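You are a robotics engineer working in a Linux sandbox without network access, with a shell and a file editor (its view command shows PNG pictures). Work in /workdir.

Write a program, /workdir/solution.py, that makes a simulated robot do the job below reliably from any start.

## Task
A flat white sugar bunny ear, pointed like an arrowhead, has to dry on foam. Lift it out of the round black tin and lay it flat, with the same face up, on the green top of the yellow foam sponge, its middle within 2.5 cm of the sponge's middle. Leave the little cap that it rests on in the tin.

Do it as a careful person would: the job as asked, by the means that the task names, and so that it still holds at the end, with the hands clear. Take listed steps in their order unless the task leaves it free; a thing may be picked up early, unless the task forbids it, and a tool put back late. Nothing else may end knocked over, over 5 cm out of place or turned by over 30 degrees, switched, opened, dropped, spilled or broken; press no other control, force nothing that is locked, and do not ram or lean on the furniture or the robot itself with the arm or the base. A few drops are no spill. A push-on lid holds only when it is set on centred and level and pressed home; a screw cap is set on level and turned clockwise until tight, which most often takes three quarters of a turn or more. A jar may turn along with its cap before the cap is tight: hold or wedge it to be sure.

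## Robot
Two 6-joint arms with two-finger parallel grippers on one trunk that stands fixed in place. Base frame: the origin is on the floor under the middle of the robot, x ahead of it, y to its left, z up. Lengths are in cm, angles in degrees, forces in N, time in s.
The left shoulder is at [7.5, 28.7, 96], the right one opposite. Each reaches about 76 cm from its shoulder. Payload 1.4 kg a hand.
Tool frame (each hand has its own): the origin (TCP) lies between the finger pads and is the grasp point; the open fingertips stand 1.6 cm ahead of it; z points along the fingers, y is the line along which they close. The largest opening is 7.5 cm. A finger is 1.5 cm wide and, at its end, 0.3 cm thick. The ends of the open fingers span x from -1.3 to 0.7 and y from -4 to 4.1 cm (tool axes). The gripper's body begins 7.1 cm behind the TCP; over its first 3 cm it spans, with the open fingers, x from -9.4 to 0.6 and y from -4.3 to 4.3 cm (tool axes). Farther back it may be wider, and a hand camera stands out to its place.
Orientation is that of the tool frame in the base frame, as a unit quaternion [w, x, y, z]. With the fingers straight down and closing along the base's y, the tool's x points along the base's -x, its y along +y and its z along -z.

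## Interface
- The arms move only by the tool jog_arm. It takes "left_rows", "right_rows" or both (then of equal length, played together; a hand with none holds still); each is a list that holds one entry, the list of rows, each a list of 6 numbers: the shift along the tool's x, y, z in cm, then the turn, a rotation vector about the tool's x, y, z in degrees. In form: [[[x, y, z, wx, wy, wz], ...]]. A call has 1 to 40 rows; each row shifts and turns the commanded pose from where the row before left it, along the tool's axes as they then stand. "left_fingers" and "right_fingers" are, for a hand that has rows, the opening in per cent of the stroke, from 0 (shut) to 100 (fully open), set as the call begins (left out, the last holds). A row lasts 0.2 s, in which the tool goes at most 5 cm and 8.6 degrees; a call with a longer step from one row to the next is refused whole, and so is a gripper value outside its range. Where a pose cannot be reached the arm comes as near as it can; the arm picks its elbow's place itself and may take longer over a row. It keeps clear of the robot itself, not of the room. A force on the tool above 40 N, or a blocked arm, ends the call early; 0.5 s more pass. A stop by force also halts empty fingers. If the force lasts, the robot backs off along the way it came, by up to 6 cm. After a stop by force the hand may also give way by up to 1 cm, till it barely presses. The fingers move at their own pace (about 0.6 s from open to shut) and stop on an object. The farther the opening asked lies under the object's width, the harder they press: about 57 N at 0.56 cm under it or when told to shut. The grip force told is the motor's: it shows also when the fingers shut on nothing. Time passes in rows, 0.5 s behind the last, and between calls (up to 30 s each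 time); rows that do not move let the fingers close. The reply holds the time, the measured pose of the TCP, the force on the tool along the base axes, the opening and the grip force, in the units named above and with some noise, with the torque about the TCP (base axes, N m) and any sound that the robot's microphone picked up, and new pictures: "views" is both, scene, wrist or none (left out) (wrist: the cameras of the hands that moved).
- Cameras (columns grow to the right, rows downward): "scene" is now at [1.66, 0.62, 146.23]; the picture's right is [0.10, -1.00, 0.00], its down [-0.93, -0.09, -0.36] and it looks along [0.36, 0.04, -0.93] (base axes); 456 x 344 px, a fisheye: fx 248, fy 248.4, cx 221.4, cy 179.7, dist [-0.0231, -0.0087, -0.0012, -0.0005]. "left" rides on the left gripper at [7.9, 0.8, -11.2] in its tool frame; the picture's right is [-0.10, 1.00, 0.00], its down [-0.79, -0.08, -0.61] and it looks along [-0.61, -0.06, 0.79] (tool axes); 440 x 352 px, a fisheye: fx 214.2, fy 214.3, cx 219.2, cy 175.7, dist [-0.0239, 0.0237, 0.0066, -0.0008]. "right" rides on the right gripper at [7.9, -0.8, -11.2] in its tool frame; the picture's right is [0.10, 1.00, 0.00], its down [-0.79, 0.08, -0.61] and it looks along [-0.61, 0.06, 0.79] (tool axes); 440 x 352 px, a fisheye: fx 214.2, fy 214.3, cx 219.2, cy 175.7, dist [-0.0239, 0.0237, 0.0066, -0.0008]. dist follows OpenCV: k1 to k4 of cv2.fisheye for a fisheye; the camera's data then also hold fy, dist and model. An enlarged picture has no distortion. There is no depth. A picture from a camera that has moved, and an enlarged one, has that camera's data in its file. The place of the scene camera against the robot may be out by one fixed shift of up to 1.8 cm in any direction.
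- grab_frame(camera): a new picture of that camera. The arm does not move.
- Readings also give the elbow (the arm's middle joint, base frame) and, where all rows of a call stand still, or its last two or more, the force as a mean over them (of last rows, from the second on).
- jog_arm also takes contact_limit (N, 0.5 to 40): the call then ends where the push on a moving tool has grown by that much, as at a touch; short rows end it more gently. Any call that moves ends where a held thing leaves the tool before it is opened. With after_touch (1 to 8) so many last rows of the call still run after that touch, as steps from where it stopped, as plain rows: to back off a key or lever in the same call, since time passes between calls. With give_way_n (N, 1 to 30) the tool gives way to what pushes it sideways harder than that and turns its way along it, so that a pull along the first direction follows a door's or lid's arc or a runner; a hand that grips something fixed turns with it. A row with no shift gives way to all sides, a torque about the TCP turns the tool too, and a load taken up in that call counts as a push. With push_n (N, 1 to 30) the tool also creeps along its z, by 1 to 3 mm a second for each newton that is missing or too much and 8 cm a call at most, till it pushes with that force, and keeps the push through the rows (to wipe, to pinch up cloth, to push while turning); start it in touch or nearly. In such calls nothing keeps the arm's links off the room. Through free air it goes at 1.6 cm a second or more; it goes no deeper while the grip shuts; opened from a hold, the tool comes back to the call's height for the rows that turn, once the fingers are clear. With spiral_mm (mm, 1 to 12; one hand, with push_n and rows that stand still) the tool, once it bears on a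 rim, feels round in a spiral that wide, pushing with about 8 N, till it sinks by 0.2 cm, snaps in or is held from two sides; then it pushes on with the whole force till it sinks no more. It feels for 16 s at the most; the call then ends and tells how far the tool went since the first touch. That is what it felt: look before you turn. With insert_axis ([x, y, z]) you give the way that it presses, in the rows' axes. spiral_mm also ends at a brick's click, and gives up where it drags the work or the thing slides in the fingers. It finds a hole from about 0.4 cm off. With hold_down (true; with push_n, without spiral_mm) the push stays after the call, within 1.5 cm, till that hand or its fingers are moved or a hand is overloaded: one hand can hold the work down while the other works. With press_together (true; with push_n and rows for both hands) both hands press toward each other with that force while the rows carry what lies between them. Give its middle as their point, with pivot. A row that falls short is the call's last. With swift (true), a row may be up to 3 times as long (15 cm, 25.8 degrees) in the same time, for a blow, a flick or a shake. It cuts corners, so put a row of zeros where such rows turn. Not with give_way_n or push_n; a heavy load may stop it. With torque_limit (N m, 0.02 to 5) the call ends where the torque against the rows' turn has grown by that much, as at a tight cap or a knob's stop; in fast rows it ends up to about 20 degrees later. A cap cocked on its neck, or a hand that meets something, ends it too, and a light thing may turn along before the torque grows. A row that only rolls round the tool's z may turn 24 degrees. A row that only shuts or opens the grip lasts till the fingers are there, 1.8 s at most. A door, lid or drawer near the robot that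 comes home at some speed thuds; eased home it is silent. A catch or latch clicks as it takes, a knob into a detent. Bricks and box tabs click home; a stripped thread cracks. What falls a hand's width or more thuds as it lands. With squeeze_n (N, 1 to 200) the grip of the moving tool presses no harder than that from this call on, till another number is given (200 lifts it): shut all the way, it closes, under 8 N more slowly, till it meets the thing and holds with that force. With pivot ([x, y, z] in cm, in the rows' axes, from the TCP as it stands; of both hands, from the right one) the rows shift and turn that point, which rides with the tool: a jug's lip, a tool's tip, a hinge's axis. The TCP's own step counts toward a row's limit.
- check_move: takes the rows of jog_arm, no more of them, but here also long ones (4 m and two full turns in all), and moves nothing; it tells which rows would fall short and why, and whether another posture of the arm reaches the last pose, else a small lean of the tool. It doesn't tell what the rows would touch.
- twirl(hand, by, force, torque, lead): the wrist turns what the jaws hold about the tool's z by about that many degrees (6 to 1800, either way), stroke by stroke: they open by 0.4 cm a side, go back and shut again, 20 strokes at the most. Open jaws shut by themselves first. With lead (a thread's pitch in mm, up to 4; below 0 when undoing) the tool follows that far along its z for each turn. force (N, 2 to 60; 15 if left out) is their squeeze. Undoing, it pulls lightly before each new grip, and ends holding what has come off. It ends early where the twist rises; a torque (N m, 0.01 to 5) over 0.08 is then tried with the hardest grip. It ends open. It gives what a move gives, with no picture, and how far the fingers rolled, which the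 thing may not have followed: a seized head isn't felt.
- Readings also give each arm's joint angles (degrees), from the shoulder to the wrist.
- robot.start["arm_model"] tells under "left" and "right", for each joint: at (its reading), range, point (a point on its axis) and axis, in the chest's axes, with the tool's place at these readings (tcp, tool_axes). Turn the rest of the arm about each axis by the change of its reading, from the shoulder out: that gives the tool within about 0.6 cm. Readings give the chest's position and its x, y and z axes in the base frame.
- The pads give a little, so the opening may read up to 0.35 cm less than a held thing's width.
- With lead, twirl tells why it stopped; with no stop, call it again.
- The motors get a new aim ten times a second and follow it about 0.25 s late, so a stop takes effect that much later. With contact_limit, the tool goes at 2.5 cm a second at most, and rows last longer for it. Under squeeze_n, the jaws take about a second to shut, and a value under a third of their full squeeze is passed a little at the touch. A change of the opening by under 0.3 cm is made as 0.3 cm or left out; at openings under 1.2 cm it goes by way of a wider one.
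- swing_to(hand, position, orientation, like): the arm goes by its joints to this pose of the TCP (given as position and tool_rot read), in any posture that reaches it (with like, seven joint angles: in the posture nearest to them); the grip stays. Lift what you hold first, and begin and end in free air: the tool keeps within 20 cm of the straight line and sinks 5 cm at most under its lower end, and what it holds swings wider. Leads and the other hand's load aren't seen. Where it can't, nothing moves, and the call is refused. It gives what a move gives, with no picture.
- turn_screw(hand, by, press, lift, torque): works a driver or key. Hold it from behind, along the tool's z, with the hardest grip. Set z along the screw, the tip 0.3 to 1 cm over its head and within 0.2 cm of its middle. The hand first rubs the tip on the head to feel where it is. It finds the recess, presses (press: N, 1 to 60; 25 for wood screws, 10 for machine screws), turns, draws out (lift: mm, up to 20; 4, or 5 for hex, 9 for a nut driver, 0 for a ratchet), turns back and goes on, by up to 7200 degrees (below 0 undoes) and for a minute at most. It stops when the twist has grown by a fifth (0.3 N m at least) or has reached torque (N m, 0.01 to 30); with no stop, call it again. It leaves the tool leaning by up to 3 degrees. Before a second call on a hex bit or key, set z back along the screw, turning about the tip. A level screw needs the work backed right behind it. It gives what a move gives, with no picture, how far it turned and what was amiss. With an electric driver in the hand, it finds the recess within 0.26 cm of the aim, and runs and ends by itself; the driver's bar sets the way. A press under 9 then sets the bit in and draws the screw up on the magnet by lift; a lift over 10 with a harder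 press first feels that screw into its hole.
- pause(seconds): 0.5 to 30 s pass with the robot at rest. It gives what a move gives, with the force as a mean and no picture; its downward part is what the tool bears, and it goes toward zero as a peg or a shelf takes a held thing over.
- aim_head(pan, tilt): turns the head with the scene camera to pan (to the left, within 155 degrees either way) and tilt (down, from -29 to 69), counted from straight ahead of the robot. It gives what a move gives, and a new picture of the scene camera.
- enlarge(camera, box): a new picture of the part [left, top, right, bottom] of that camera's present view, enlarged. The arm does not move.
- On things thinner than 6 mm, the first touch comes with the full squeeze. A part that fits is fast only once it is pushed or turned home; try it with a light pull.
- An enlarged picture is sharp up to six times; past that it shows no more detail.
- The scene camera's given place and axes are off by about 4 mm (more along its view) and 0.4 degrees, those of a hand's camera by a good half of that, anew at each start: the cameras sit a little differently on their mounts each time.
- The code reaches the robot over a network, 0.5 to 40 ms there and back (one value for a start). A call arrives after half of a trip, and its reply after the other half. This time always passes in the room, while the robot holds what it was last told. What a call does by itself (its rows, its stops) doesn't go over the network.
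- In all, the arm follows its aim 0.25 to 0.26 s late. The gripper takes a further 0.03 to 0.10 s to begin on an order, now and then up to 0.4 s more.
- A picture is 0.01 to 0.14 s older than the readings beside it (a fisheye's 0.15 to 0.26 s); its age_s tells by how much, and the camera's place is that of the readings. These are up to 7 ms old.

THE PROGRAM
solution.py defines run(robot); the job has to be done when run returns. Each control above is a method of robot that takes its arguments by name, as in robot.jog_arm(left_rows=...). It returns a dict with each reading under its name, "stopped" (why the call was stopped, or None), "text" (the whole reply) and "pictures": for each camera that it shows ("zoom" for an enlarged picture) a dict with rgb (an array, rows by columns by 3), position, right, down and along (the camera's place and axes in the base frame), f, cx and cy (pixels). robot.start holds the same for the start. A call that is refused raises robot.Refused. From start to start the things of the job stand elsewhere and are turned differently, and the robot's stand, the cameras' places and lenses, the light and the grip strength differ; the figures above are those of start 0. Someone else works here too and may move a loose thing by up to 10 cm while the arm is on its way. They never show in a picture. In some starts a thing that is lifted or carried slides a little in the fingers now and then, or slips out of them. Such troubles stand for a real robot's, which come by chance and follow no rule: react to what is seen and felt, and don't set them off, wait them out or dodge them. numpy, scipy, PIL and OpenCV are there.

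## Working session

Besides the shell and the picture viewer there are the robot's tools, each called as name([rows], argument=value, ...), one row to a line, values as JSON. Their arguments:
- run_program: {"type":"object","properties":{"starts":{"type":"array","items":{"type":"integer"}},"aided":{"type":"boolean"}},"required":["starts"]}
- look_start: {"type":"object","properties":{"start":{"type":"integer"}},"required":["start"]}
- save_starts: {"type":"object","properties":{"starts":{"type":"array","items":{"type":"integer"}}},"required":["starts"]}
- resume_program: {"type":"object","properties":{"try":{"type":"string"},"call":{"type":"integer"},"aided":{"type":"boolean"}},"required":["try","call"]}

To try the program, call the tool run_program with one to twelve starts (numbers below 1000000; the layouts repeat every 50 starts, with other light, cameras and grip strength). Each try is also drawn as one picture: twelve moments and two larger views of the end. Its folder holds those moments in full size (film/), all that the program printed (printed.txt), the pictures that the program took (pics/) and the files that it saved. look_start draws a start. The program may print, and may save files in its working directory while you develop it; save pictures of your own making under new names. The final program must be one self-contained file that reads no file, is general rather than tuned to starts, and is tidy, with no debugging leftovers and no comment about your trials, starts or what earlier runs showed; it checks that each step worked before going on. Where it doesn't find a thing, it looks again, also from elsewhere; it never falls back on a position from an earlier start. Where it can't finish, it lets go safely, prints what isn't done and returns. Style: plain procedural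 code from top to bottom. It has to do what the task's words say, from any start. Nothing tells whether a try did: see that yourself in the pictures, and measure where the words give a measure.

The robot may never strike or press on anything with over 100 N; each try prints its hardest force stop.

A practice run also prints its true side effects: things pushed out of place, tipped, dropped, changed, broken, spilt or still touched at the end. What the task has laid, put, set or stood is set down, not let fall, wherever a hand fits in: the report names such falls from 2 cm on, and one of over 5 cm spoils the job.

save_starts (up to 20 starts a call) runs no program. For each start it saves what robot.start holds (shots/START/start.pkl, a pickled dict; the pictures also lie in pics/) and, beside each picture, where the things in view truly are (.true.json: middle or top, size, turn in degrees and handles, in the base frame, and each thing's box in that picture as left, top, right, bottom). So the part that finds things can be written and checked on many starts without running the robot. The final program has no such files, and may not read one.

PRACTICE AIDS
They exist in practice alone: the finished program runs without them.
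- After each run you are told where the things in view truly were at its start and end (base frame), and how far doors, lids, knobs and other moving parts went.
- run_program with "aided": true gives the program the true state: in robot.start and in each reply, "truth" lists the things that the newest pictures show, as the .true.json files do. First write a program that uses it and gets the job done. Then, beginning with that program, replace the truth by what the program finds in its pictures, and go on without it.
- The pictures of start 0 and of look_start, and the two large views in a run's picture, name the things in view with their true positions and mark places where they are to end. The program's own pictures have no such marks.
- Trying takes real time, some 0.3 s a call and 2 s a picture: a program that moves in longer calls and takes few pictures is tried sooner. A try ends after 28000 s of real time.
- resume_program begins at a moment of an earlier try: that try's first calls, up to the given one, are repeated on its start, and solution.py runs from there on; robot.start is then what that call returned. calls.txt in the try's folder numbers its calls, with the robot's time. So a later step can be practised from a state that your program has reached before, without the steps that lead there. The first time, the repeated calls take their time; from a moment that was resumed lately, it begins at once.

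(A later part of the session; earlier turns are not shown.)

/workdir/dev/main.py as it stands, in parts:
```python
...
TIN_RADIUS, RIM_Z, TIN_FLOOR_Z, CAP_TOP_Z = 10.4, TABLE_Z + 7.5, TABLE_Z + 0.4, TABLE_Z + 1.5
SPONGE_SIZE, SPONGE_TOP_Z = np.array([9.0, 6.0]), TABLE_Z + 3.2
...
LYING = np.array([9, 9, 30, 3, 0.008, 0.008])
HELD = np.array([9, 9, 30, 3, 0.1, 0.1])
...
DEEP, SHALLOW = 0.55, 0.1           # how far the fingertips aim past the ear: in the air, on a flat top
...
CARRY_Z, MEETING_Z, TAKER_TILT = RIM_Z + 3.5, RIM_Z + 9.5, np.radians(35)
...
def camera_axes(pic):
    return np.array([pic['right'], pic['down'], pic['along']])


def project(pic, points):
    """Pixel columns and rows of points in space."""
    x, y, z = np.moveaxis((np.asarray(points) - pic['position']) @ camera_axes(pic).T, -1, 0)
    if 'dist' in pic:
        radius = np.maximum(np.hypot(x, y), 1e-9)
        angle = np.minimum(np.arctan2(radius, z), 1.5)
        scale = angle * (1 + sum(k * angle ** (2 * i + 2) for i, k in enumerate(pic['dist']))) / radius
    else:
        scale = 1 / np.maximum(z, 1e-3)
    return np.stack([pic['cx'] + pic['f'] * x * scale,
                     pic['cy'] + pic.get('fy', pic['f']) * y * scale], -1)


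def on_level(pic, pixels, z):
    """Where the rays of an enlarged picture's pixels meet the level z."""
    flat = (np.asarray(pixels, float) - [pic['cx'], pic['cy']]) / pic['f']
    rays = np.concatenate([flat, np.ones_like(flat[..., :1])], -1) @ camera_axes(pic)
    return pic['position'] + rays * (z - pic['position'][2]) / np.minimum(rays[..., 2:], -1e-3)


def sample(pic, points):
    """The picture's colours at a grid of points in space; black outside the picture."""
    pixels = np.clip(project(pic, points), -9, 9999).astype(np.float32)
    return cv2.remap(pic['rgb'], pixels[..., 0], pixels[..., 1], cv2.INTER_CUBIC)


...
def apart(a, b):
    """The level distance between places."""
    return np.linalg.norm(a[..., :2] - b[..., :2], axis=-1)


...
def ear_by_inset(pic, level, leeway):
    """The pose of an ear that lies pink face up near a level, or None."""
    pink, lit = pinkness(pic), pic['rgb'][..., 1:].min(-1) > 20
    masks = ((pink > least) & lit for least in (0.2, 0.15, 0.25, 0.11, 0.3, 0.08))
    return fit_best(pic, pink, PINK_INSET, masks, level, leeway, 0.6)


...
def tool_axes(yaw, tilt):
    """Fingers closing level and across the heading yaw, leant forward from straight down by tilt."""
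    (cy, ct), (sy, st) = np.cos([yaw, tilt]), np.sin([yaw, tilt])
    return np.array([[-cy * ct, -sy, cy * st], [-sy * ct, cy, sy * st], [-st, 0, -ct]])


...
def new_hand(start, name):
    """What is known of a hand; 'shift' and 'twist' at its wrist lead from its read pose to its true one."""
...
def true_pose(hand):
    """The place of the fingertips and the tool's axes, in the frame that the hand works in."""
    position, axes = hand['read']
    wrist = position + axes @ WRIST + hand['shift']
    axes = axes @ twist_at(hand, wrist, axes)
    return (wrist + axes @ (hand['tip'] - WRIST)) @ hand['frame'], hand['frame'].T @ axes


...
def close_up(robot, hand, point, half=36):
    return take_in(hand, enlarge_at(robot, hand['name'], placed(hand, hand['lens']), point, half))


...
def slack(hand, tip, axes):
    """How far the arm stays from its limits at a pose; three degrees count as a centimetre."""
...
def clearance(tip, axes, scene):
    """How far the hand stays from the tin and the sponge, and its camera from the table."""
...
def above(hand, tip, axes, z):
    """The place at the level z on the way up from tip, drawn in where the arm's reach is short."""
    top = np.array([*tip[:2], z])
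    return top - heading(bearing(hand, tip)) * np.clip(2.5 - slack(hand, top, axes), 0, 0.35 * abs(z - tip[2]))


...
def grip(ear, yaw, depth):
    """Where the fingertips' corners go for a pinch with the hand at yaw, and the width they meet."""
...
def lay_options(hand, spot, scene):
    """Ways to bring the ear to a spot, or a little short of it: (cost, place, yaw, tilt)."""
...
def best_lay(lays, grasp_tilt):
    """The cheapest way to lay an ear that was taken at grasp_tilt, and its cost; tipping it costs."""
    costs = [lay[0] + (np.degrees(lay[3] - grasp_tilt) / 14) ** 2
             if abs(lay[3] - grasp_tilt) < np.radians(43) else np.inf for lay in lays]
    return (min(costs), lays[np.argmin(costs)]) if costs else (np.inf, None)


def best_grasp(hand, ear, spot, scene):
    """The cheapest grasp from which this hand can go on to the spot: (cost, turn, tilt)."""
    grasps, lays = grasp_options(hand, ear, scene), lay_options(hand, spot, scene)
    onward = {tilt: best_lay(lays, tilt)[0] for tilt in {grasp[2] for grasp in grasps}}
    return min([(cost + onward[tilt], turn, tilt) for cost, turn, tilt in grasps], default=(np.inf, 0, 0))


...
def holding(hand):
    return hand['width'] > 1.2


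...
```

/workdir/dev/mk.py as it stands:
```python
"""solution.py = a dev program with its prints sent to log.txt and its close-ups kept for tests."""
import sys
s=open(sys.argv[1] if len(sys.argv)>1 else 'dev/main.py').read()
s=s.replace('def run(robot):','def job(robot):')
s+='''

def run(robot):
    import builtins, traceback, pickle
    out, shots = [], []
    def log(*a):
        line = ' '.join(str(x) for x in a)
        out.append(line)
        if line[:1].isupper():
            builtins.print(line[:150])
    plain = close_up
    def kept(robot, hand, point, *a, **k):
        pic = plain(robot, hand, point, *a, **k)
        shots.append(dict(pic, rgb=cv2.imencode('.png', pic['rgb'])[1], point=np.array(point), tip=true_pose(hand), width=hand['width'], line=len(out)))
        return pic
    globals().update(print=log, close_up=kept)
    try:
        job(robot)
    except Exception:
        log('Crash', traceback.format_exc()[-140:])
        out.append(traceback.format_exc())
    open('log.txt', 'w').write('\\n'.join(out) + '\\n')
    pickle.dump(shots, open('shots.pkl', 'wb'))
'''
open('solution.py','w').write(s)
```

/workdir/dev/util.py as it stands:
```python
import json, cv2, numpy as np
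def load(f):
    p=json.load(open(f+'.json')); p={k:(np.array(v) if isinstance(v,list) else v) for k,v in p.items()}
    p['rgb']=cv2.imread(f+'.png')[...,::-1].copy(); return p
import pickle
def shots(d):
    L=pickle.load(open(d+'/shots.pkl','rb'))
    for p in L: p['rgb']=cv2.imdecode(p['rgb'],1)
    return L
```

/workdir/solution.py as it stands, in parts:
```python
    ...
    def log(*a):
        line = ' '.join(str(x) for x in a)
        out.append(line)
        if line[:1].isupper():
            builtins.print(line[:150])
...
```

View /workdir/runs/018_start26/film.png

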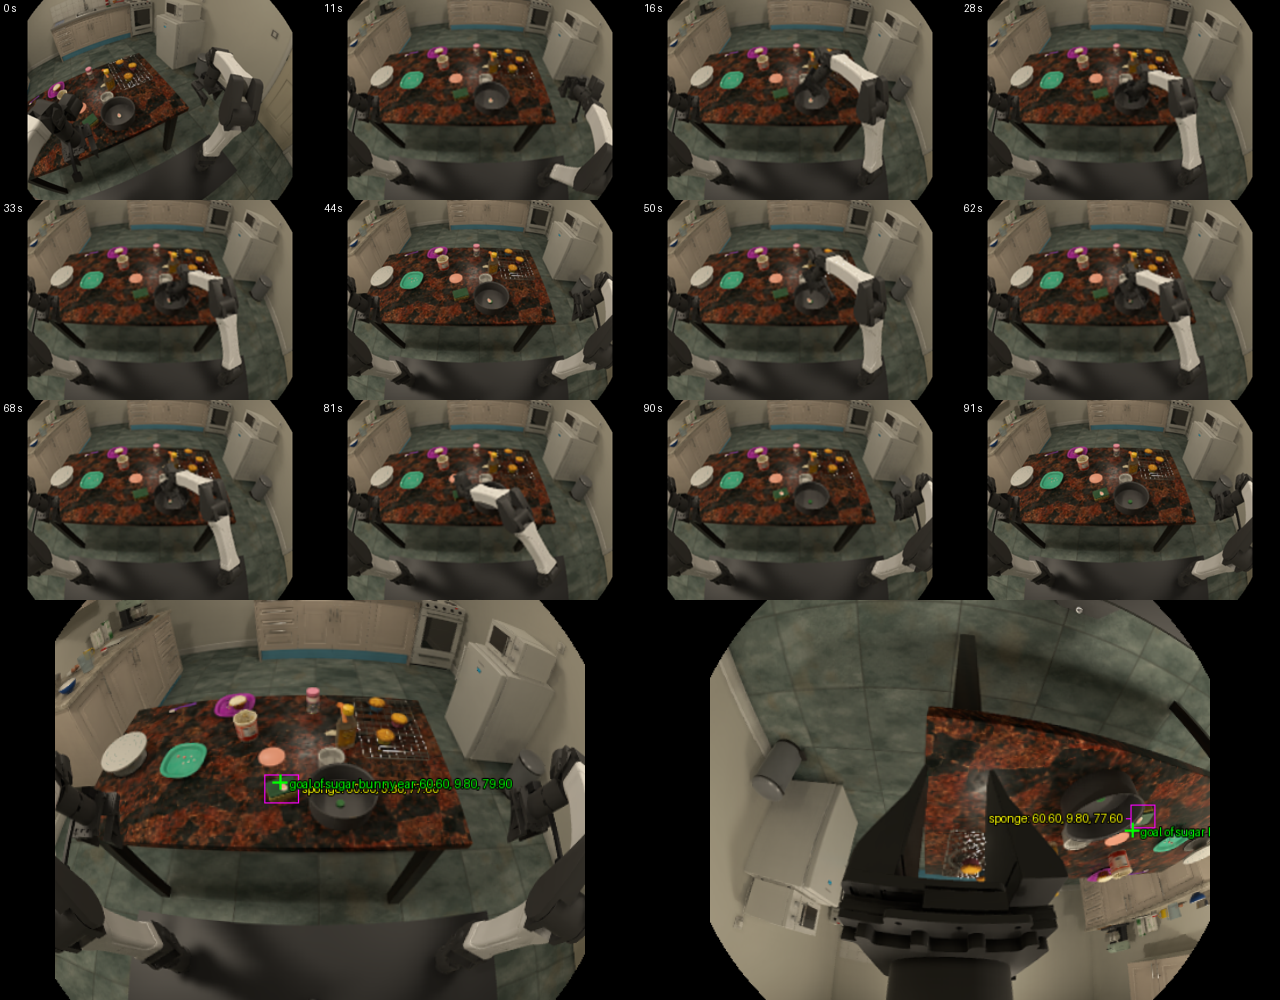

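```bash
cd /workdir && python - <<'E'
import glob,re
for d in sorted(glob.glob('runs/01[3578]_*')):
    L=open(d+'/log.txt').read().split('\n')
    o=[]
    for i,l in enumerate(L):
        if l.strip().startswith('grasp'): o.append(l.strip()[6:])
        if l.strip().startswith('lifted'):
            m=re.search(r'w (\S+) tip-ear (.*)',L[i-1]) or re.search(r'w (\S+) tip-ear (.*)',L[i-3])
            o.append('w %s %s'%(m.groups() if m else ('?','?'))); o.append(l.strip())
        if l.strip().startswith('risen'): o.append(l.split()[1])
        if l.strip().startswith('sponge'): o.append(l.split()[-1])
        if 'left the tool' in l and l.startswith('The'): o.append('LOST')
    print(d[5:],' | '.join(o))
E
```

```text
013_start0 right 3.93 [90.  22.5] | w 3.4 [-0.02 -0.55 -0.88] roll 0.2 | lifted 3.4 | 3.37 | 3.35 | 3.35
013_start1 right 3.85 [90.  22.5] | w 3.4 [-0.01 -0.48 -0.75] roll 0.2 | lifted 3.4 | 3.4 | 3.35 | 3.35
013_start26 right 12.5 [270.   12.5]
013_start4 right 3.9 [90.  22.5] | w 3.4 [-0.01 -0.45 -1.07] roll 0.1 | lifted 3.4 | 3.4 | 3.43 | 3.4
013_start7 right 2.38 [90. 20.] | w 3.38 [-0.01 -0.35 -0.76] roll -0.3 | lifted 3.38 | 3.38 | 3.38 | 3.38
013_start8 left 4.52 [278.   22.5] | w 3.4 [-0.06  0.44 -0.89] roll -0.0 | lifted 3.4 | 3.4 | 3.4 | 3.4
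015_start1 right 5.15 [90.  22.5] | w 3.4 [-0.   -0.45 -0.7 ] roll -0.1 | lifted 3.4 | 3.4 | 3.38 | 3.38
015_start10 right 2.73 [90. 20.] | w 3.39 [-0.03 -0.42 -1.01] roll 0.5 | lifted 3.39 | 3.39 | 3.39 | 3.39
015_start11 left 1.77 [270.  20.] | w 3.41 [-0.01  0.59 -1.01] roll 0.0 | lifted 3.41 | 3.41 | 3.41 | 3.41
015_start12 right 7.34 [90.  22.5] | w 3.39 [-0.02 -0.47 -0.91] roll 0.3 | lifted 3.39 | 3.39 | 3.35 | 3.35
015_start2 left 1.35 [270.  20.] | w 3.41 [-0.    0.42 -0.89] roll -0.0 | lifted 3.41 | 3.41 | 3.41 | 3.41
015_start26 right inf [0. 0.]
015_start3 right 2.32 [90. 20.] | w 3.4 [-0.02 -0.49 -0.97] roll 0.3 | lifted 3.4 | 3.4 | 3.36 | 3.36
015_start4 right 4.01 [90.  22.5] | w 3.4 [-0.01 -0.38 -0.66] roll -0.2 | lifted 3.4 | 3.4 | 3.4 | 3.4
015_start5 right 10.57 [82.  22.5] | w 3.36 [-0.05 -0.35 -0.73] roll 0.0 | lifted 3.36 | 3.36 | 3.36 | 3.36
015_start6 right 7.75 [90.  22.5] | w 3.4 [-0.02 -0.48 -0.78] roll 0.1 | lifted 3.4 | 3.43 | 3.4 | 3.4
015_start7 right 2.44 [90. 20.] | w 3.42 [-0.03 -0.57 -1.02] roll 0.6 | lifted 3.42 | 3.42 | 3.42 | 3.42
015_start9 left 2.84 [270.   22.5] | w 3.4 [-0.02  0.67 -0.8 ] roll -0.5 | lifted 3.4 | 3.4 | 3.4 | 3.4
017_start13 right 3.51 [90. 20.] | w 3.41 [-0.02 -0.6  -0.76] roll -0.2 | lifted 3.41 | 3.41 | 3.41 | 3.41
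017_start14 right 7.36 [90.  22.5] | w 3.4 [-0.01 -0.13 -0.7 ] roll -0.4 | lifted 3.4 | 3.4 | 3.4 | 3.4
017_start15 right 2.47 [90. 20.] | w 3.41 [-0.02 -0.38 -0.86] roll 0.1 | lifted 3.41 | 3.41 | 3.36 | 3.36
017_start16 right 1.46 [90.  17.5] | w 3.38 [-0.02 -0.42 -0.7 ] roll 0.0 | lifted 3.38 | 3.38 | 3.38 | 3.38
017_start17 left 2.31 [270.  20.] | w 3.4 [-0.    0.44 -1.  ] roll 0.2 | lifted 3.4 | 3.4 | 3.4 | 3.4
017_start18 right 3.06 [90.  22.5] | w 3.42 [-0.02 -0.54 -0.99] roll 0.5 | lifted 3.42 | 3.42 | 3.36 | 3.36
017_start19 right 5.08 [90.  22.5] | w 3.4 [-0.02 -0.48 -0.56] roll 0.7 | lifted 3.4 | 3.4 | 3.4 | 3.4
017_start20 right 4.96 [90.  22.5] | w 3.41 [-0.02 -0.27 -1.01] roll 0.1 | lifted 3.41 | 3.38 | LOST
017_start21 right 2.12 [90. 20.] | w 3.4 [-0.03 -0.46 -0.87] roll 0.2 | lifted 3.4 | 3.4 | 3.4 | 3.4
017_start22 right 4.13 [90.  22.5] | w 3.4 [-0.02 -0.44 -0.61] roll -0.2 | lifted 3.4 | 3.4 | 3.4 | 3.4
017_start23 left 4.36 [278.   22.5] | w 3.35 [-0.04  0.24 -0.95] roll -0.3 | lifted 3.35 | 3.35 | 3.38 | 3.38
017_start26 right 12.62 [66.  27.5]
018_start0 right 3.74 [90. 25.] | w 3.4 [-0.02 -0.54 -0.84] | lifted 3.4 | 3.4 | 3.38 | 3.38 | 3.38 | 3.38
018_start24 right 4.03 [90.  22.5] | w 3.39 [-0.01 -0.44 -0.78] | lifted 3.39 | 3.39 | 3.39 | 3.39
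018_start25 right 1.39 [90.  17.5] | w 3.4 [-0.   -0.35 -0.64] | lifted 3.4 | 3.4 | 3.4 | 3.4
018_start26 right 14.79 [74.  37.5] | LOST | w 3.22 [-0.29 -0.44 -0.89] | lifted 2.21 | 0.0 | right 14.72 [ 0.  22.5] | w 2.07 [-0.26 -0.22  0.15] | lifted 2.07 | 2.07 | 2.07 | 2.07
018_start27 right 3.66 [90. 25.] | w 3.38 [-0.01 -0.43 -0.96] | lifted 3.42 | 3.42 | 3.38 | 3.38
018_start7 left 9.76 [278.   37.5] | w 3.15 [ 0.06  0.33 -0.94] | lifted 3.15 | 3.15 | 3.15 | 3.15
```

```bash
cd /workdir && cat > dev/t_plan.py <<'E'
import sys, pickle, time, glob; sys.path.insert(0,'dev')
from main import *
L=pickle.load(open('dev/layouts.pkl','rb'))
start=pickle.load(open('shots/0/start.pkl','rb'))
hands=[new_hand(start,n) for n in ('left','right')]
def mk(s):
    tin=np.array([*L[s][0][:2],RIM_Z]); sp=np.array([*L[s][1][:2],SPONGE_TOP_Z,np.pi/2]); ear=np.array([*tin[:2],CAP_TOP_Z,0,0,0])
    return dict(tin=tin,sponge=sp,ear=ear,cap=None,depth=DEEP)
if __name__=='__main__':
  for s in range(30):
    sc=mk(s); t=time.time(); o=[]
    for h in hands:
        c,turn,tilt=best_grasp(h,sc['ear'],sc['sponge'],sc)
        if c<np.inf:
            _,(c2,place,yaw,t2)=best_lay(lay_options(h,sc['sponge'],sc),tilt)
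            o.append(f"{h['name']} cost {c:.1f} turn {np.degrees(turn):.0f} tilt {np.degrees(tilt):.0f}->{np.degrees(t2):.0f} yaw {np.degrees(yaw):.0f} short {apart(place,sc['sponge']):.1f}")
        else: o.append('-')
    print(s,sc['tin'][:2],sc['sponge'][:2],' | '.join(o),round(time.time()-t,1))
E
python dev/t_plan.py; python - <<'E'
import sys; sys.path.insert(0,'dev')
from t_plan import *
sc=mk(26); h=hands[1]; h['shift']=np.array([-1.5,-0.1,1.0]); h['twist']=np.radians([-0.77,-7.09,-1.56])
for turn in (90,82,74,66,45,0):
    o=[]
    for tilt in (10,15,20,25,30,35,40):
        tip,w=grip(sc['ear'],np.radians(turn),DEEP); ax=tool_axes(*np.radians([turn,tilt]))
        o.append('%5.1f/%4.1f/%4.1f'%(slack(h,tip,ax),slack(h,above(h,tip,ax,CARRY_Z),ax),clearance(tip,ax,sc)))
    print(turn,' '.join(o))
E
```

```text
0 [ 51. -15.] [48.7 18.1] left cost 13.0 turn 294 tilt 38->35 yaw -16 short 0.0 | right cost 4.0 turn 90 tilt 22->41 yaw 48 short 0.0 0.2
1 [ 46.  -14.2] [47.8 19.2] left cost 7.9 turn 270 tilt 35->35 yaw -14 short 0.0 | right cost 3.9 turn 90 tilt 22->41 yaw 50 short 0.0 0.2
2 [38.6 -7. ] [40.8 19.5] left cost 1.4 turn 270 tilt 20->20 yaw -17 short 0.0 | right cost 2.6 turn 90 tilt 22->32 yaw 55 short 0.0 0.2
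3 [ 51.  -16.9] [51.3  2.6] - | right cost 2.3 turn 90 tilt 20->23 yaw 36 short 0.0 0.2
4 [ 56.  -16.9] [58.5  0. ] - | right cost 3.9 turn 90 tilt 22->32 yaw 30 short 0.0 0.1
5 [ 55.5 -12. ] [50.3 22.9] - | right cost 7.5 turn 90 tilt 22->50 yaw 50 short 0.0 0.1
6 [ 56. -14.] [57.  14.3] - | right cost 6.3 turn 90 tilt 22->47 yaw 41 short 0.0 0.1
7 [ 51.  -12.9] [59.5 20.4] left cost 10.9 turn 286 tilt 38->38 yaw -10 short 0.0 | right cost 14.6 turn 90 tilt 22->59 yaw 43 short 0.8 0.2
8 [51.  -2.5] [53.5 23. ] left cost 3.6 turn 278 tilt 22->23 yaw -8 short 0.0 | right cost 9.7 turn 90 tilt 22->56 yaw 48 short 0.0 0.2
9 [46.4 -7. ] [45.7 27.3] left cost 2.0 turn 270 tilt 22->23 yaw -4 short 0.0 | right cost 7.5 turn 90 tilt 22->53 yaw 55 short 0.0 0.2
10 [ 51.  -12.1] [47.8 10.8] left cost 10.4 turn 286 tilt 38->38 yaw -25 short 0.0 | right cost 2.5 turn 90 tilt 22->29 yaw 44 short 0.0 0.2
11 [41.8 -7. ] [50.9 24.8] left cost 1.7 turn 270 tilt 22->23 yaw -7 short 0.0 | right cost 8.7 turn 90 tilt 22->56 yaw 51 short 0.0 0.2
12 [ 50.4 -12. ] [51.9 22.1] left cost 9.8 turn 278 tilt 38->38 yaw -10 short 0.0 | right cost 7.5 turn 90 tilt 22->53 yaw 49 short 0.0 0.2
13 [ 51.  -12.5] [53.7  3.6] left cost 11.0 turn 286 tilt 38->38 yaw -29 short 0.0 | right cost 3.4 turn 90 tilt 22->29 yaw 50 short 0.0 0.2
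14 [51.  -7.6] [52.4 20. ] left cost 8.2 turn 270 tilt 35->35 yaw -12 short 0.0 | right cost 6.7 turn 90 tilt 22->50 yaw 47 short 0.0 0.2
15 [ 51.  -23.6] [55.3  2.7] - | right cost 2.4 turn 90 tilt 22->29 yaw 34 short 0.0 0.2
16 [ 46.  -15.7] [38.4  2.1] left cost 8.8 turn 270 tilt 38->38 yaw -41 short 0.0 | right cost 1.5 turn 90 tilt 18->17 yaw 45 short 0.0 0.2
17 [45.2 -7. ] [50.4 27.9] left cost 1.8 turn 270 tilt 20->20 yaw -3 short 0.0 | right cost 12.3 turn 90 tilt 22->59 yaw 53 short 0.8 0.3
18 [ 49.1 -12. ] [43.  18.8] left cost 9.0 turn 278 tilt 35->35 yaw -17 short 0.0 | right cost 2.9 turn 90 tilt 22->35 yaw 53 short 0.0 0.2
19 [ 51.  -14.6] [47.9 21.7] left cost 12.3 turn 294 tilt 38->35 yaw -11 short 0.0 | right cost 5.2 turn 90 tilt 22->44 yaw 51 short 0.0 0.2
20 [ 56.  -17.3] [54.7 14.7] - | right cost 5.3 turn 90 tilt 22->44 yaw 43 short 0.0 0.2
21 [ 48.2 -17. ] [48.5  9.7] left cost 11.7 turn 294 tilt 38->38 yaw -26 short 0.0 | right cost 2.2 turn 90 tilt 22->29 yaw 43 short 0.0 0.2
22 [ 51.  -14.1] [48.9 14.8] left cost 11.8 turn 294 tilt 38->38 yaw -19 short 0.0 | right cost 3.1 turn 90 tilt 22->35 yaw 46 short 0.0 0.2
23 [51.  -4.1] [58.4 12.4] left cost 6.0 turn 286 tilt 22->29 yaw -19 short 0.0 | right cost 7.9 turn 90 tilt 22->47 yaw 54 short 0.0 0.2
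24 [51.  -7.1] [52.4 13.2] left cost 8.0 turn 270 tilt 35->35 yaw -20 short 0.0 | right cost 4.5 turn 90 tilt 22->38 yaw 28 short 0.0 0.2
25 [ 40. -12.] [35.5  9. ] left cost 1.9 turn 270 tilt 20->20 yaw -35 short 0.0 | right cost 1.4 turn 90 tilt 18->20 yaw 53 short 0.0 0.3
26 [56.  -8.8] [60.7  9.9] left cost 15.8 turn 294 tilt 38->41 yaw -20 short 0.0 | right cost 8.9 turn 82 tilt 22->50 yaw 21 short 0.0 0.2
27 [49.4 -7. ] [49.9 10.3] left cost 6.5 turn 294 tilt 22->23 yaw -24 short 0.0 | right cost 3.3 turn 90 tilt 22->29 yaw 43 short 0.0 0.2
28 [ 51.  -23.5] [57.1  5.5] - | right cost 3.1 turn 90 tilt 22->35 yaw 35 short 0.0 0.2
29 [ 43. -12.] [40.9 11. ] left cost 2.7 turn 270 tilt 22->23 yaw -29 short 0.0 | right cost 1.8 turn 90 tilt 22->26 yaw 50 short 0.0 0.2
90  -3.4/-2.9/ 2.0  -2.5/-2.5/ 2.9  -1.8/-2.1/ 2.3  -1.1/-0.1/ 2.1  -0.4/ 0.9/ 2.2   0.1/ 1.5/ 2.0   0.6/ 2.0/ 1.8
82  -3.4/-2.5/ 2.0  -2.3/-1.9/ 2.9  -1.2/-0.3/ 2.3  -0.2/ 1.1/ 2.1   0.8/ 2.1/ 2.2   1.7/ 2.3/ 1.9   2.6/ 2.4/ 1.8
74  -3.4/-2.1/ 1.9  -2.0/-1.3/ 2.8  -0.7/ 0.6/ 2.3   0.7/ 1.9/ 2.0   2.0/ 2.3/ 2.1   3.2/ 2.4/ 1.9   4.4/ 2.5/ 1.8
66  -3.4/-2.1/ 1.9  -1.8/-0.8/ 2.8  -0.2/ 1.1/ 2.3   1.4/ 2.3/ 2.0   3.0/ 2.4/ 2.1   4.5/ 2.5/ 1.9   6.0/ 4.0/ 1.8
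45  -3.2/-1.9/ 2.1  -1.1/ 0.1/ 2.9   1.0/ 2.2/ 2.4   3.1/ 2.4/ 2.2   5.2/ 3.0/ 2.3   7.2/ 5.1/ 2.0   9.2/ 7.2/ 2.0
0  -3.0/-1.6/ 2.3  -0.9/ 0.4/ 3.0   1.2/ 2.3/ 2.6   3.3/ 2.4/ 2.5   5.4/ 3.2/ 2.6   7.4/ 5.3/ 2.2   9.4/ 7.4/ 2.2
```

```bash
cd /workdir && for d in runs/01[578]_*; do echo -n "${d#runs/} "; grep -E "^      (sponge|NOT)" $d/log.txt | sed -E 's/ +sponge//; s/w [0-9.]+//; s/79\.2.*\]/]/' | tr -d '\n'; echo; done; cat runs/017_start20/log.txt | tail -12; tail -14 runs/014_start1/log.txt
```

```text
015_start1  [48.91 19.96 ]  [48.72 19.75 ] 
015_start10  [47.04 11.4  ]  [46.98 11.37 ] 
015_start11  [50.78 24.25 ]  [50.52 24.41 ] 
015_start12       NOT located 68 18      NOT located 59 13 [50.55 22.   ]  None 
015_start2  [39.45 20.33 ]  [39.36 20.35 ] 
015_start26 
015_start3       NOT located 41 25 [52.66  1.54 ]  [52.57  1.56 ] 
015_start4  [58.26 -1.82 ]  [58.02 -2.07 ] 
015_start5  [50.91 22.84 ]  None 
015_start6  [57.15 14.   ]  [56.94 13.75 ] 
015_start7  None  None 
015_start9  [45.6  29.73 ]  [45.58 29.66 ] 
017_start13  [54.43  3.98 ]  [54.4   3.97 ] 
017_start14  [51.87 21.11 ]  None 
017_start15  [55.7   1.72 ]  [55.64  1.66 ] 
017_start16  [38.22  2.79 ]  [38.17  2.76 ] 
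017_start17  [50.19 28.71 ]  [50.05 28.72 ] 
017_start18  [44.  18.3 ]  [43.91 18.26 ] 
017_start19  [48.74 21.94 ]  [48.67 21.85 ] 
017_start20 
017_start21  [48.22  9.8  ]  [48.14  9.78 ] 
017_start22  [48.08 15.64 ]  [48.08 15.52 ] 
017_start23  [58.2  11.42 ]  [58.04 11.32 ] 
017_start26 
018_start0  [47.39 17.31 ]  [46.7  17.01 ]  [47.25 17.23 ]  [47.19 17.2  ] 
018_start24  [53.03 13.17 ]  [52.98 13.2  ] 
018_start25  [36.11  9.91 ]  [36.05  9.91 ] 
018_start26  [60.13  9.36 ]  None 
018_start27  [49.66  9.29 ]  [49.64  9.29 ] 
018_start7  [59.65 19.52 ]  [59.67 19.56 ] 
      see [ 56.6  -16.94  77.6    6.26   0.01   0.01] w 4.8 tip-ear [ 0.03 -0.41 -0.88] roll 0.1
      see [ 56.57 -16.94  77.6    6.26   0.01   0.01] w 3.41 tip-ear [-0.02 -0.27 -1.01] roll 0.1
   lifted 3.41
   risen 3.38 [ 55.38 -17.46  86.06]
   lay 3.06 [55.22 15.28 79.2 ] [42.61 41.  ]
The right hand stopped early: stopped in row 15 (right hand): the held thing left the tool; the commanded pose is now the measured one
       ['t: 40.8', "right joints allow a turn about the tool's z of: [130.0, -110.0]", 'heard: thud', 'stopped in row 15 (right hand): the held thing left the tool; the commanded pose is now the measured one'] [39.7, 52.3, 0.0, 56.3, 29.4, 83.9, -8.6] tip [53.59  9.89 87.25] slack 3.427458694143901 2.405013544306776
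      tin score 0.55 0.2
      cap area 8.6 r 1.8 [ 56.09 -16.88  77.5 ]
      rim [70.07  9.33 77.5   6.44  0.    0.  ] 0.061
   scene tin [ 56.24 -17.    83.5 ] sponge [55.23 15.24 79.2 ] ear [71.48  9.54 76.    6.44  0.    0.  ] False
Not done.
   approach 80.5 [ 47.19 -13.39  77.63   6.27   0.01   0.01]
      see [ 47.16 -13.33  77.62   6.27   0.01   0.  ] w 4.8 tip-ear [ 0.04 -0.45  0.95] roll -0.2
      see [ 47.16 -13.39  77.64   6.26   0.01   0.  ] w 4.8 tip-ear [ 0.02 -0.45 -0.04] roll 0.2
      see [ 47.15 -13.36  77.59   6.27   0.01   0.  ] w 4.8 tip-ear [-0.03 -0.47 -0.67] roll -0.1
      see [ 47.02 -13.32  77.56   6.26   0.01   0.  ] w 3.4 tip-ear [-0.02 -0.52 -0.86] roll 0.0
   lifted 3.4
   risen 3.33 [ 46.71 -13.97  86.18]
   lay 2.6 [48.99 20.22 79.2 ] [37.43 38.  ]
The right hand stopped early: stopped in row 16 (right hand): the held thing left the tool; the commanded pose is now the measured one
       ['t: 41.6', "right joints allow a turn about the tool's z of: [110.0, -130.0]", 'stopped in row 16 (right hand): the held thing left the tool; the commanded pose is now the measured one'] [45.3, 49.8, 0.0, 60.2, 32.9, 85.4, 7.4] tip [47.25 14.38 87.35] slack 4.15274254619635 2.411958154820617
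      tin score 0.59 0.21
      rim [48.55 13.93 77.5   5.15  0.    0.  ] 0.051
   scene tin [ 46.88 -13.52  83.5 ] sponge [48.96 20.26 79.2 ] ear [49.51 14.25 76.    5.15  0.    0.  ] False
Not done.
```

```bash
cd /workdir && python - <<'E'
s=open('dev/main.py').read()
old=s[s.index('def on_level'):s.index('def sample')]
new='''def on_level(pic, pixels, z):
    """Where the rays of pixels meet the level z."""
    flat = (np.asarray(pixels, float) - [pic['cx'], pic['cy']]) / [pic['f'], pic.get('fy', pic['f'])]
    if 'dist' in pic:
        radius = np.maximum(np.linalg.norm(flat, axis=-1, keepdims=True), 1e-9)
        flat *= np.tan(np.minimum(radius / stretch(pic, radius), 1.5)) / radius
    rays = np.concatenate([flat, np.ones_like(flat[..., :1])], -1) @ camera_axes(pic)
    return pic['position'] + rays * (z - pic['position'][2]) / np.minimum(rays[..., 2:], -1e-3)


'''
s=s.replace(old,new)
s=s.replace('''def project(pic, points):''','''def stretch(pic, angle):
    return 1 + sum(k * angle ** (2 * i + 2) for i, k in enumerate(pic['dist']))


def project(pic, points):''')
s=s.replace("scale = angle * (1 + sum(k * angle ** (2 * i + 2) for i, k in enumerate(pic['dist']))) / radius","scale = angle * stretch(pic, angle) / radius")
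open('dev/main.py','w').write(s)
E
ls runs/018_start0/pics | head -80 | tr '\n' ' '; cat runs/018_start0/calls.txt | cut -c1-110 | sed -n 20,52p
```

```text
000_left.json 000_left.png 000_right.json 000_right.png 000_scene.json 000_scene.png 003_scene.json 003_scene.png 004_zoom.json 004_zoom.png 005_zoom.json 005_zoom.png 006_zoom.json 006_zoom.png 007_left.json 007_left.png 008_right.json 008_right.png 012_zoom.json 012_zoom.png 013_zoom.json 013_zoom.png 016_right.json 016_right.png 017_zoom.json 017_zoom.png 020_zoom.json 020_zoom.png 022_zoom.json 022_zoom.png 025_zoom.json 025_zoom.png 027_zoom.json 027_zoom.png 029_zoom.json 029_zoom.png 032_zoom.json 032_zoom.png 034_zoom.json 034_zoom.png 039_right.json 039_right.png 042_right.json 042_right.png 045_right.json 045_right.png 048_right.json 048_right.png 058_scene.json 058_scene.png 059_zoom.json 059_zoom.png 060_zoom.json 060_zoom.png 061_zoom.json 061_zoom.png 20 21.6 s enlarge
21 23.1 s jog_arm
22 23.1 s enlarge
23 25.3 s jog_arm
24 25.3 s enlarge
25 26.8 s jog_arm
26 26.8 s enlarge
27 28.2 s jog_arm
28 28.2 s enlarge
29 30.9 s jog_arm
30 30.9 s enlarge
31 32.9 s jog_arm
32 34.6 s jog_arm
33 38.4 s jog_arm
34 38.4 s grab_frame
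35 40.4 s jog_arm
36 40.5 s grab_frame
37 42.7 s jog_arm
38 43.8 s jog_arm
39 43.9 s grab_frame
40 46.0 s jog_arm
41 46.0 s grab_frame
42 48.3 s jog_arm
43 49.7 s jog_arm
44 50.8 s jog_arm
45 52.5 s jog_arm
46 53.7 s jog_arm
47 55.6 s jog_arm
48 60.0 s jog_arm
49 61.0 s aim_head
50 61.0 s enlarge
51 61.0 s enlarge
52 61.1 s enlarge
```

```bash
cd /workdir && cat > dev/t_slide.py <<'E'
import sys, pickle, time, glob; sys.path.insert(0,'dev')
from main import *
from util import load, shots
import main, os
main.print=lambda *a: None
for d in sorted(sum([glob.glob('runs/'+g) for g in sys.argv[1:]],[])):
    S=shots(d)
    k=[i for i,p in enumerate(S) if 2<p['width']<3.6 and S[i-1]['width']>p['width']+0.5]
    if not k: continue
    p=S[k[0]]; tip,axes=p['tip']
    e=ear_by_inset(p,p['point'][2],LYING)
    if e is None: continue
    def intool(e):
        R=Rotation.from_euler('ZYX', e[3:] * [1, -1, 1]).as_matrix()
        return e[:3]+R[:,2]*0.2,R
    m0,R0=intool(e)
    fs=[f[:-4] for f in sorted(glob.glob(d+'/pics/*.png'))]
    zs=[i for i,f in enumerate(fs) if f.endswith('zoom') and load(f)['position'][2]<120]
    out=[]
    for f in fs[zs[-1]:]:
        if f.endswith(('left','right')):
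            q=load(f); q=dict(q,position=p['position'],right=p['right'],down=p['down'],along=p['along'])
            g=ear_by_inset(q,e[2],HELD)
            if g is None: out.append('none'); continue
            m,R=intool(g)
            out.append(str(((m-m0)).round(2))+str(np.degrees(Rotation.from_matrix(R@R0.T).as_rotvec()).round(0)))
    print(d[5:],'depth',round(m0[2]-tip[2],2),' '.join(out))
E
python dev/t_slide.py '01[578]_*'
```

```text
Traceback (most recent call last):
  File "/workdir/dev/t_slide.py", line 7, in <module>
    S=shots(d)
  File "/workdir/dev/util.py", line 7, in shots
    L=pickle.load(open(d+'/shots.pkl','rb'))
                  ~~~~^^^^^^^^^^^^^^^^^^^^^
FileNotFoundError: [Errno 2] No such file or directory: 'runs/015_start1/shots.pkl'
```

```bash
cd /workdir && ls runs/*/shots.pkl | tr '\n' ' '; python dev/t_slide.py '01[78]_*'
```

```text
runs/017_start13/shots.pkl runs/017_start14/shots.pkl runs/017_start15/shots.pkl runs/017_start16/shots.pkl runs/017_start17/shots.pkl runs/017_start18/shots.pkl runs/017_start19/shots.pkl runs/017_start20/shots.pkl runs/017_start21/shots.pkl runs/017_start22/shots.pkl runs/017_start23/shots.pkl runs/017_start26/shots.pkl runs/018_start0/shots.pkl runs/018_start24/shots.pkl runs/018_start25/shots.pkl runs/018_start26/shots.pkl runs/018_start27/shots.pkl runs/018_start7/shots.pkl 017_start13 depth 0.96 
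017_start14 depth 0.9 
017_start15 depth 1.06 
017_start16 depth 0.91 
017_start17 depth 1.2 
017_start18 depth 1.2 
017_start19 depth 0.76 
017_start20 depth 1.22 
017_start21 depth 1.07 
017_start22 depth 0.81 
017_start23 depth 1.15 
018_start0 depth 1.04 [-0.01 -0.39  0.06][-3.  3. 19.] [-0.99  5.18 -0.11][ -2.  -2. 174.] [-0.08  1.06 -0.75][ 3. -0. 13.] [-0.07  0.89 -0.73][-3. -0. 14.]
018_start24 depth 0.98 [ 0.    0.8  -0.57][-2.  2.  5.] [-0.    0.57 -0.42][-2.  1.  3.]
018_start25 depth 0.84 [-0.46  2.74 -2.26][  -1.   12. -175.] [ 0.01  0.81 -0.73][-2. -0.  3.]
018_start27 depth 1.16 [-0.39  2.61 -1.67][   1.    3. -156.] [-0.06  0.8  -0.53][-3. -3. 18.]
```

```bash
cd /workdir && python - <<'E'
s=open('dev/mk.py').read()
s=s.replace('''    globals().update(print=log, close_up=kept)
''','''    globals().update(print=log, close_up=kept)
    if 'patch' in globals():
        patch(robot)
''')
s=s.replace("s=open(sys.argv[1] if len(sys.argv)>1 else 'dev/main.py').read()","s=open('dev/main.py').read()+''.join('\\n\\n'+open(f).read() for f in sys.argv[1:])")
open('dev/mk.py','w').write(s)
E
cat > dev/p_slide.py <<'E'
def patch(robot):
    plain_jog, plain_pinch, state = jog, pinch, {}
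    def held(robot, hand):
        tip, axes = true_pose(hand)
        pic = close_up(robot, hand, tip + axes @ state['mid'])
        tip, axes = true_pose(hand)
        T = state['axes'] @ axes.T
        pic = dict(pic, position=T @ (pic['position'] - tip), right=T @ pic['right'], down=T @ pic['down'], along=T @ pic['along'])
        e = ear_by_inset(pic, (state['axes'] @ state['mid'])[2] - 0.2, HELD)
        print('         HELD', None if e is None else (e[:3], np.degrees(e[3:]).round(0)), 'w', hand['width'], 'z', tip[2].round(1))
    def my_pinch(robot, hand, ear, yaw, tilt, *a):
        state.clear()
        rim = plain_pinch(robot, hand, ear, yaw, tilt, *a)
        if rim is not None:
            state.update(mid=rim.mean(0), axes=tool_axes(0, tilt), hand=hand)
            held(robot, hand)
        return rim
    def my_jog(robot, hand, rows, **o):
        r = plain_jog(robot, hand, rows, **o)
        if o or not holding(hand):
            state.clear()
        if state and state['hand'] is hand:
            held(robot, hand)
        return r
    globals().update(jog=my_jog, pinch=my_pinch)
E
python dev/mk.py dev/p_slide.py
```

```text
(no output)
```

run_program(starts=[0,1,12,20,27,3,15,18,28,29], aided=true)

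```text
start 0: the program ran to its end; ended at 58 s after 53 calls; force stops 0; side effects: none; picture: runs/019_start0/film.png
truly, at the start (base frame, cm): sugar bunny ear middle [51.0, -15.0, 77.7], turned 0.0 degrees; sponge middle [48.7, 18.1, 77.6]; cake tin middle [51.0, -15.0, 79.7], turned -90.0 degrees
truly, at the end (base frame, cm): sugar bunny ear middle [48.6, 18.3, 79.4], turned -43.0 degrees; sponge middle [48.5, 18.3, 77.6]; cake tin middle [51.0, -15.0, 79.7], turned -90.0 degrees; lid middle [50.6, -15.0, 76.9], turned -91.0 degrees
truly, parts that move: golden syrup bottle flip lid turns from 0 (shut) to 150 (open) degrees: -0 at the start, -0 to -0 on the way, -0 at the end
The ear lies on the sponge. 0.3772675229941096 [ 49.58 -15.62  77.5 ]

start 1: the program ran to its end; ended at 57 s after 53 calls; force stops 0; side effects: none; picture: runs/019_start1/film.png
truly, at the start (base frame, cm): sugar bunny ear middle [46.0, -14.2, 77.7], turned 0.0 degrees; sponge middle [47.8, 19.2, 77.6]; cake tin middle [46.0, -14.2, 79.7], turned -90.0 degrees; lid middle [46.0, -14.2, 76.9], turned -90.0 degrees; tub lid middle [66.5, 9.3, 76.4], turned -90.0 degrees; ramekin middle [62.5, -11.7, 78.3], turned -90.0 degrees
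truly, at the end (base frame, cm): sugar bunny ear middle [47.7, 18.9, 79.4], turned -37.0 degrees; sponge middle [47.6, 19.0, 77.6]
truly, parts that move: golden syrup bottle flip lid turns from 0 (shut) to 150 (open) degrees: -0 at the start, -0 to -0 on the way, -0 at the end
The ear lies on the sponge. 0.3805209459900047 [ 46.55 -13.3   77.5 ]

start 12: the program ran to its end; ended at 55 s after 53 calls; force stops 0; side effects: none; picture: runs/019_start12/film.png
truly, at the start (base frame, cm): sugar bunny ear middle [50.4, -12.0, 77.7], turned 0.0 degrees; sponge middle [51.9, 22.1, 77.6]; cake tin middle [50.4, -12.0, 79.7], turned -90.0 degrees; lid middle [50.4, -12.0, 76.9], turned -90.0 degrees
truly, at the end (base frame, cm): sugar bunny ear middle [51.6, 21.6, 79.4], turned -47.0 degrees; sponge middle [51.5, 21.7, 77.6]
truly, parts that move: golden syrup bottle flip lid turns from 0 (shut) to 150 (open) degrees: -0 at the start, -0 to -0 on the way, -0 at the end
The ear lies on the sponge. 0.42004657694899455 [ 48.98 -12.02  77.5 ]

start 20: the program ran to its end; ended at 56 s after 53 calls; force stops 0; side effects: none; picture: runs/019_start20/film.png
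truly, at the start (base frame, cm): sponge middle [54.7, 14.7, 77.6]; cake tin middle [56.0, -17.3, 79.7], turned -90.0 degrees
truly, at the end (base frame, cm): sugar bunny ear middle [54.4, 14.7, 79.4], turned -38.0 degrees; sponge middle [54.5, 14.6, 77.6]
truly, parts that move: golden syrup bottle flip lid turns from 0 (shut) to 150 (open) degrees: -0 at the start, -0 to -0 on the way, -0 at the end
The ear lies on the sponge. 0.10771466824522292 [ 56.22 -16.9   77.5 ]

start 27: the program ran to its end; ended at 58 s after 53 calls; force stops 0; side effects: none; picture: runs/019_start27/film.png
truly, at the start (base frame, cm): sugar bunny ear middle [49.4, -7.0, 77.7], turned 0.0 degrees; sponge middle [49.9, 10.3, 77.6]; cake tin middle [49.4, -7.0, 79.7], turned -90.0 degrees; lid middle [49.4, -7.0, 76.9], turned -90.0 degrees
truly, at the end (base frame, cm): sugar bunny ear middle [49.8, 10.2, 79.4], turned -48.0 degrees; sponge middle [49.9, 10.3, 77.6]
truly, parts that move: golden syrup bottle flip lid turns from 0 (shut) to 150 (open) degrees: -0 at the start, -0 to -0 on the way, -0 at the end
The ear lies on the sponge. 0.12389592548416796 [48.68 -7.64 77.5 ]

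start 3: the program ran to its end; ended at 75 s after 79 calls; force stops 0; side effects: none; picture: runs/019_start3/film.png
truly, at the start (base frame, cm): sugar bunny ear middle [51.0, -16.9, 77.7], turned 0.0 degrees; sponge middle [51.3, 2.6, 77.6]; cake tin middle [51.0, -16.9, 79.7], turned -90.0 degrees
truly, at the end (base frame, cm): sugar bunny ear middle [51.2, 2.5, 79.4], turned -53.0 degrees; sponge middle [51.3, 2.4, 77.6]; cake tin middle [51.0, -16.9, 79.7], turned -90.0 degrees; lid middle [50.4, -16.9, 76.9], turned -92.0 degrees
truly, parts that move: golden syrup bottle flip lid turns from 0 (shut) to 150 (open) degrees: -0 at the start, -0 to -0 on the way, -0 at the end
Not done.

start 15: the program ran to its end; ended at 56 s after 53 calls; force stops 0; side effects: none; picture: runs/019_start15/film.png
truly, at the start (base frame, cm): sugar bunny ear middle [51.0, -23.6, 77.7], turned 0.0 degrees; sponge middle [55.3, 2.7, 77.6]; cake tin middle [51.0, -23.6, 79.7], turned -90.0 degrees
truly, at the end (base frame, cm): sugar bunny ear middle [54.9, 2.7, 79.4], turned -56.0 degrees; sponge middle [55.3, 2.7, 77.6]; cake tin middle [51.0, -23.6, 79.7], turned -90.0 degrees; lid middle [50.6, -23.6, 76.9], turned -90.0 degrees
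truly, parts that move: golden syrup bottle flip lid turns from 0 (shut) to 150 (open) degrees: -0 at the start, -0 to -0 on the way, -0 at the end
The ear lies on the sponge. 0.1820169066384276 [ 51.08 -24.32  77.5 ]

start 18: the program ran to its end; ended at 58 s after 57 calls; force stops 0; side effects: none; picture: runs/019_start18/film.png
truly, at the start (base frame, cm): sugar bunny ear middle [49.1, -12.0, 77.7], turned 0.0 degrees; sponge middle [43.0, 18.8, 77.6]; cake tin middle [49.1, -12.0, 79.7], turned -90.0 degrees; lid middle [49.1, -12.0, 76.9], turned -90.0 degrees
truly, at the end (base frame, cm): sugar bunny ear middle [43.1, 18.8, 79.4], turned -36.0 degrees; sponge middle [43.0, 18.8, 77.6]
truly, parts that move: golden syrup bottle flip lid turns from 0 (shut) to 150 (open) degrees: -0 at the start, -0 to -0 on the way, -0 at the end
The ear lies on the sponge. 0.2984722422297076 [ 50.31 -12.26  77.5 ]

start 28: the program ran to its end; ended at 56 s after 53 calls; force stops 0; side effects: none; picture: runs/019_start28/film.png
truly, at the start (base frame, cm): sugar bunny ear middle [51.0, -23.5, 77.7], turned 0.0 degrees; sponge middle [57.1, 5.5, 77.6]; cake tin middle [51.0, -23.5, 79.7], turned -90.0 degrees; lid middle [51.0, -23.5, 76.9], turned -90.0 degrees
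truly, at the end (base frame, cm): sugar bunny ear middle [56.9, 5.6, 79.4], turned -54.0 degrees; sponge middle [57.1, 5.5, 77.6]; cake tin middle [51.0, -23.5, 79.7], turned -90.0 degrees; lid middle [50.5, -23.5, 76.9], turned -91.0 degrees
truly, parts that move: golden syrup bottle flip lid turns from 0 (shut) to 150 (open) degrees: -0 at the start, -0 to -0 on the way, -0 at the end
The ear lies on the sponge. 0.18795611775971668 [ 49.7  -22.58  77.5 ]

start 29: the program ran to its end; ended at 58 s after 57 calls; force stops 0; side effects: none; picture: runs/019_start29/film.png
truly, at the start (base frame, cm): sugar bunny ear middle [43.0, -12.0, 77.7], turned 0.0 degrees; sponge middle [40.9, 11.0, 77.6]; cake tin middle [43.0, -12.0, 79.7], turned -90.0 degrees; lid middle [43.0, -12.0, 76.9], turned -90.0 degrees; ramekin middle [59.5, -9.5, 78.3], turned -90.0 degrees
truly, at the end (base frame, cm): sugar bunny ear middle [40.7, 11.1, 79.4], turned 63.0 degrees; sponge middle [40.8, 11.0, 77.6]
truly, parts that move: golden syrup bottle flip lid turns from 0 (shut) to 150 (open) degrees: -0 at the start, -0 to -0 on the way, -0 at the end
The ear lies on the sponge. 0.11617709059815924 [ 43.92 -11.35  77.5 ]
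```

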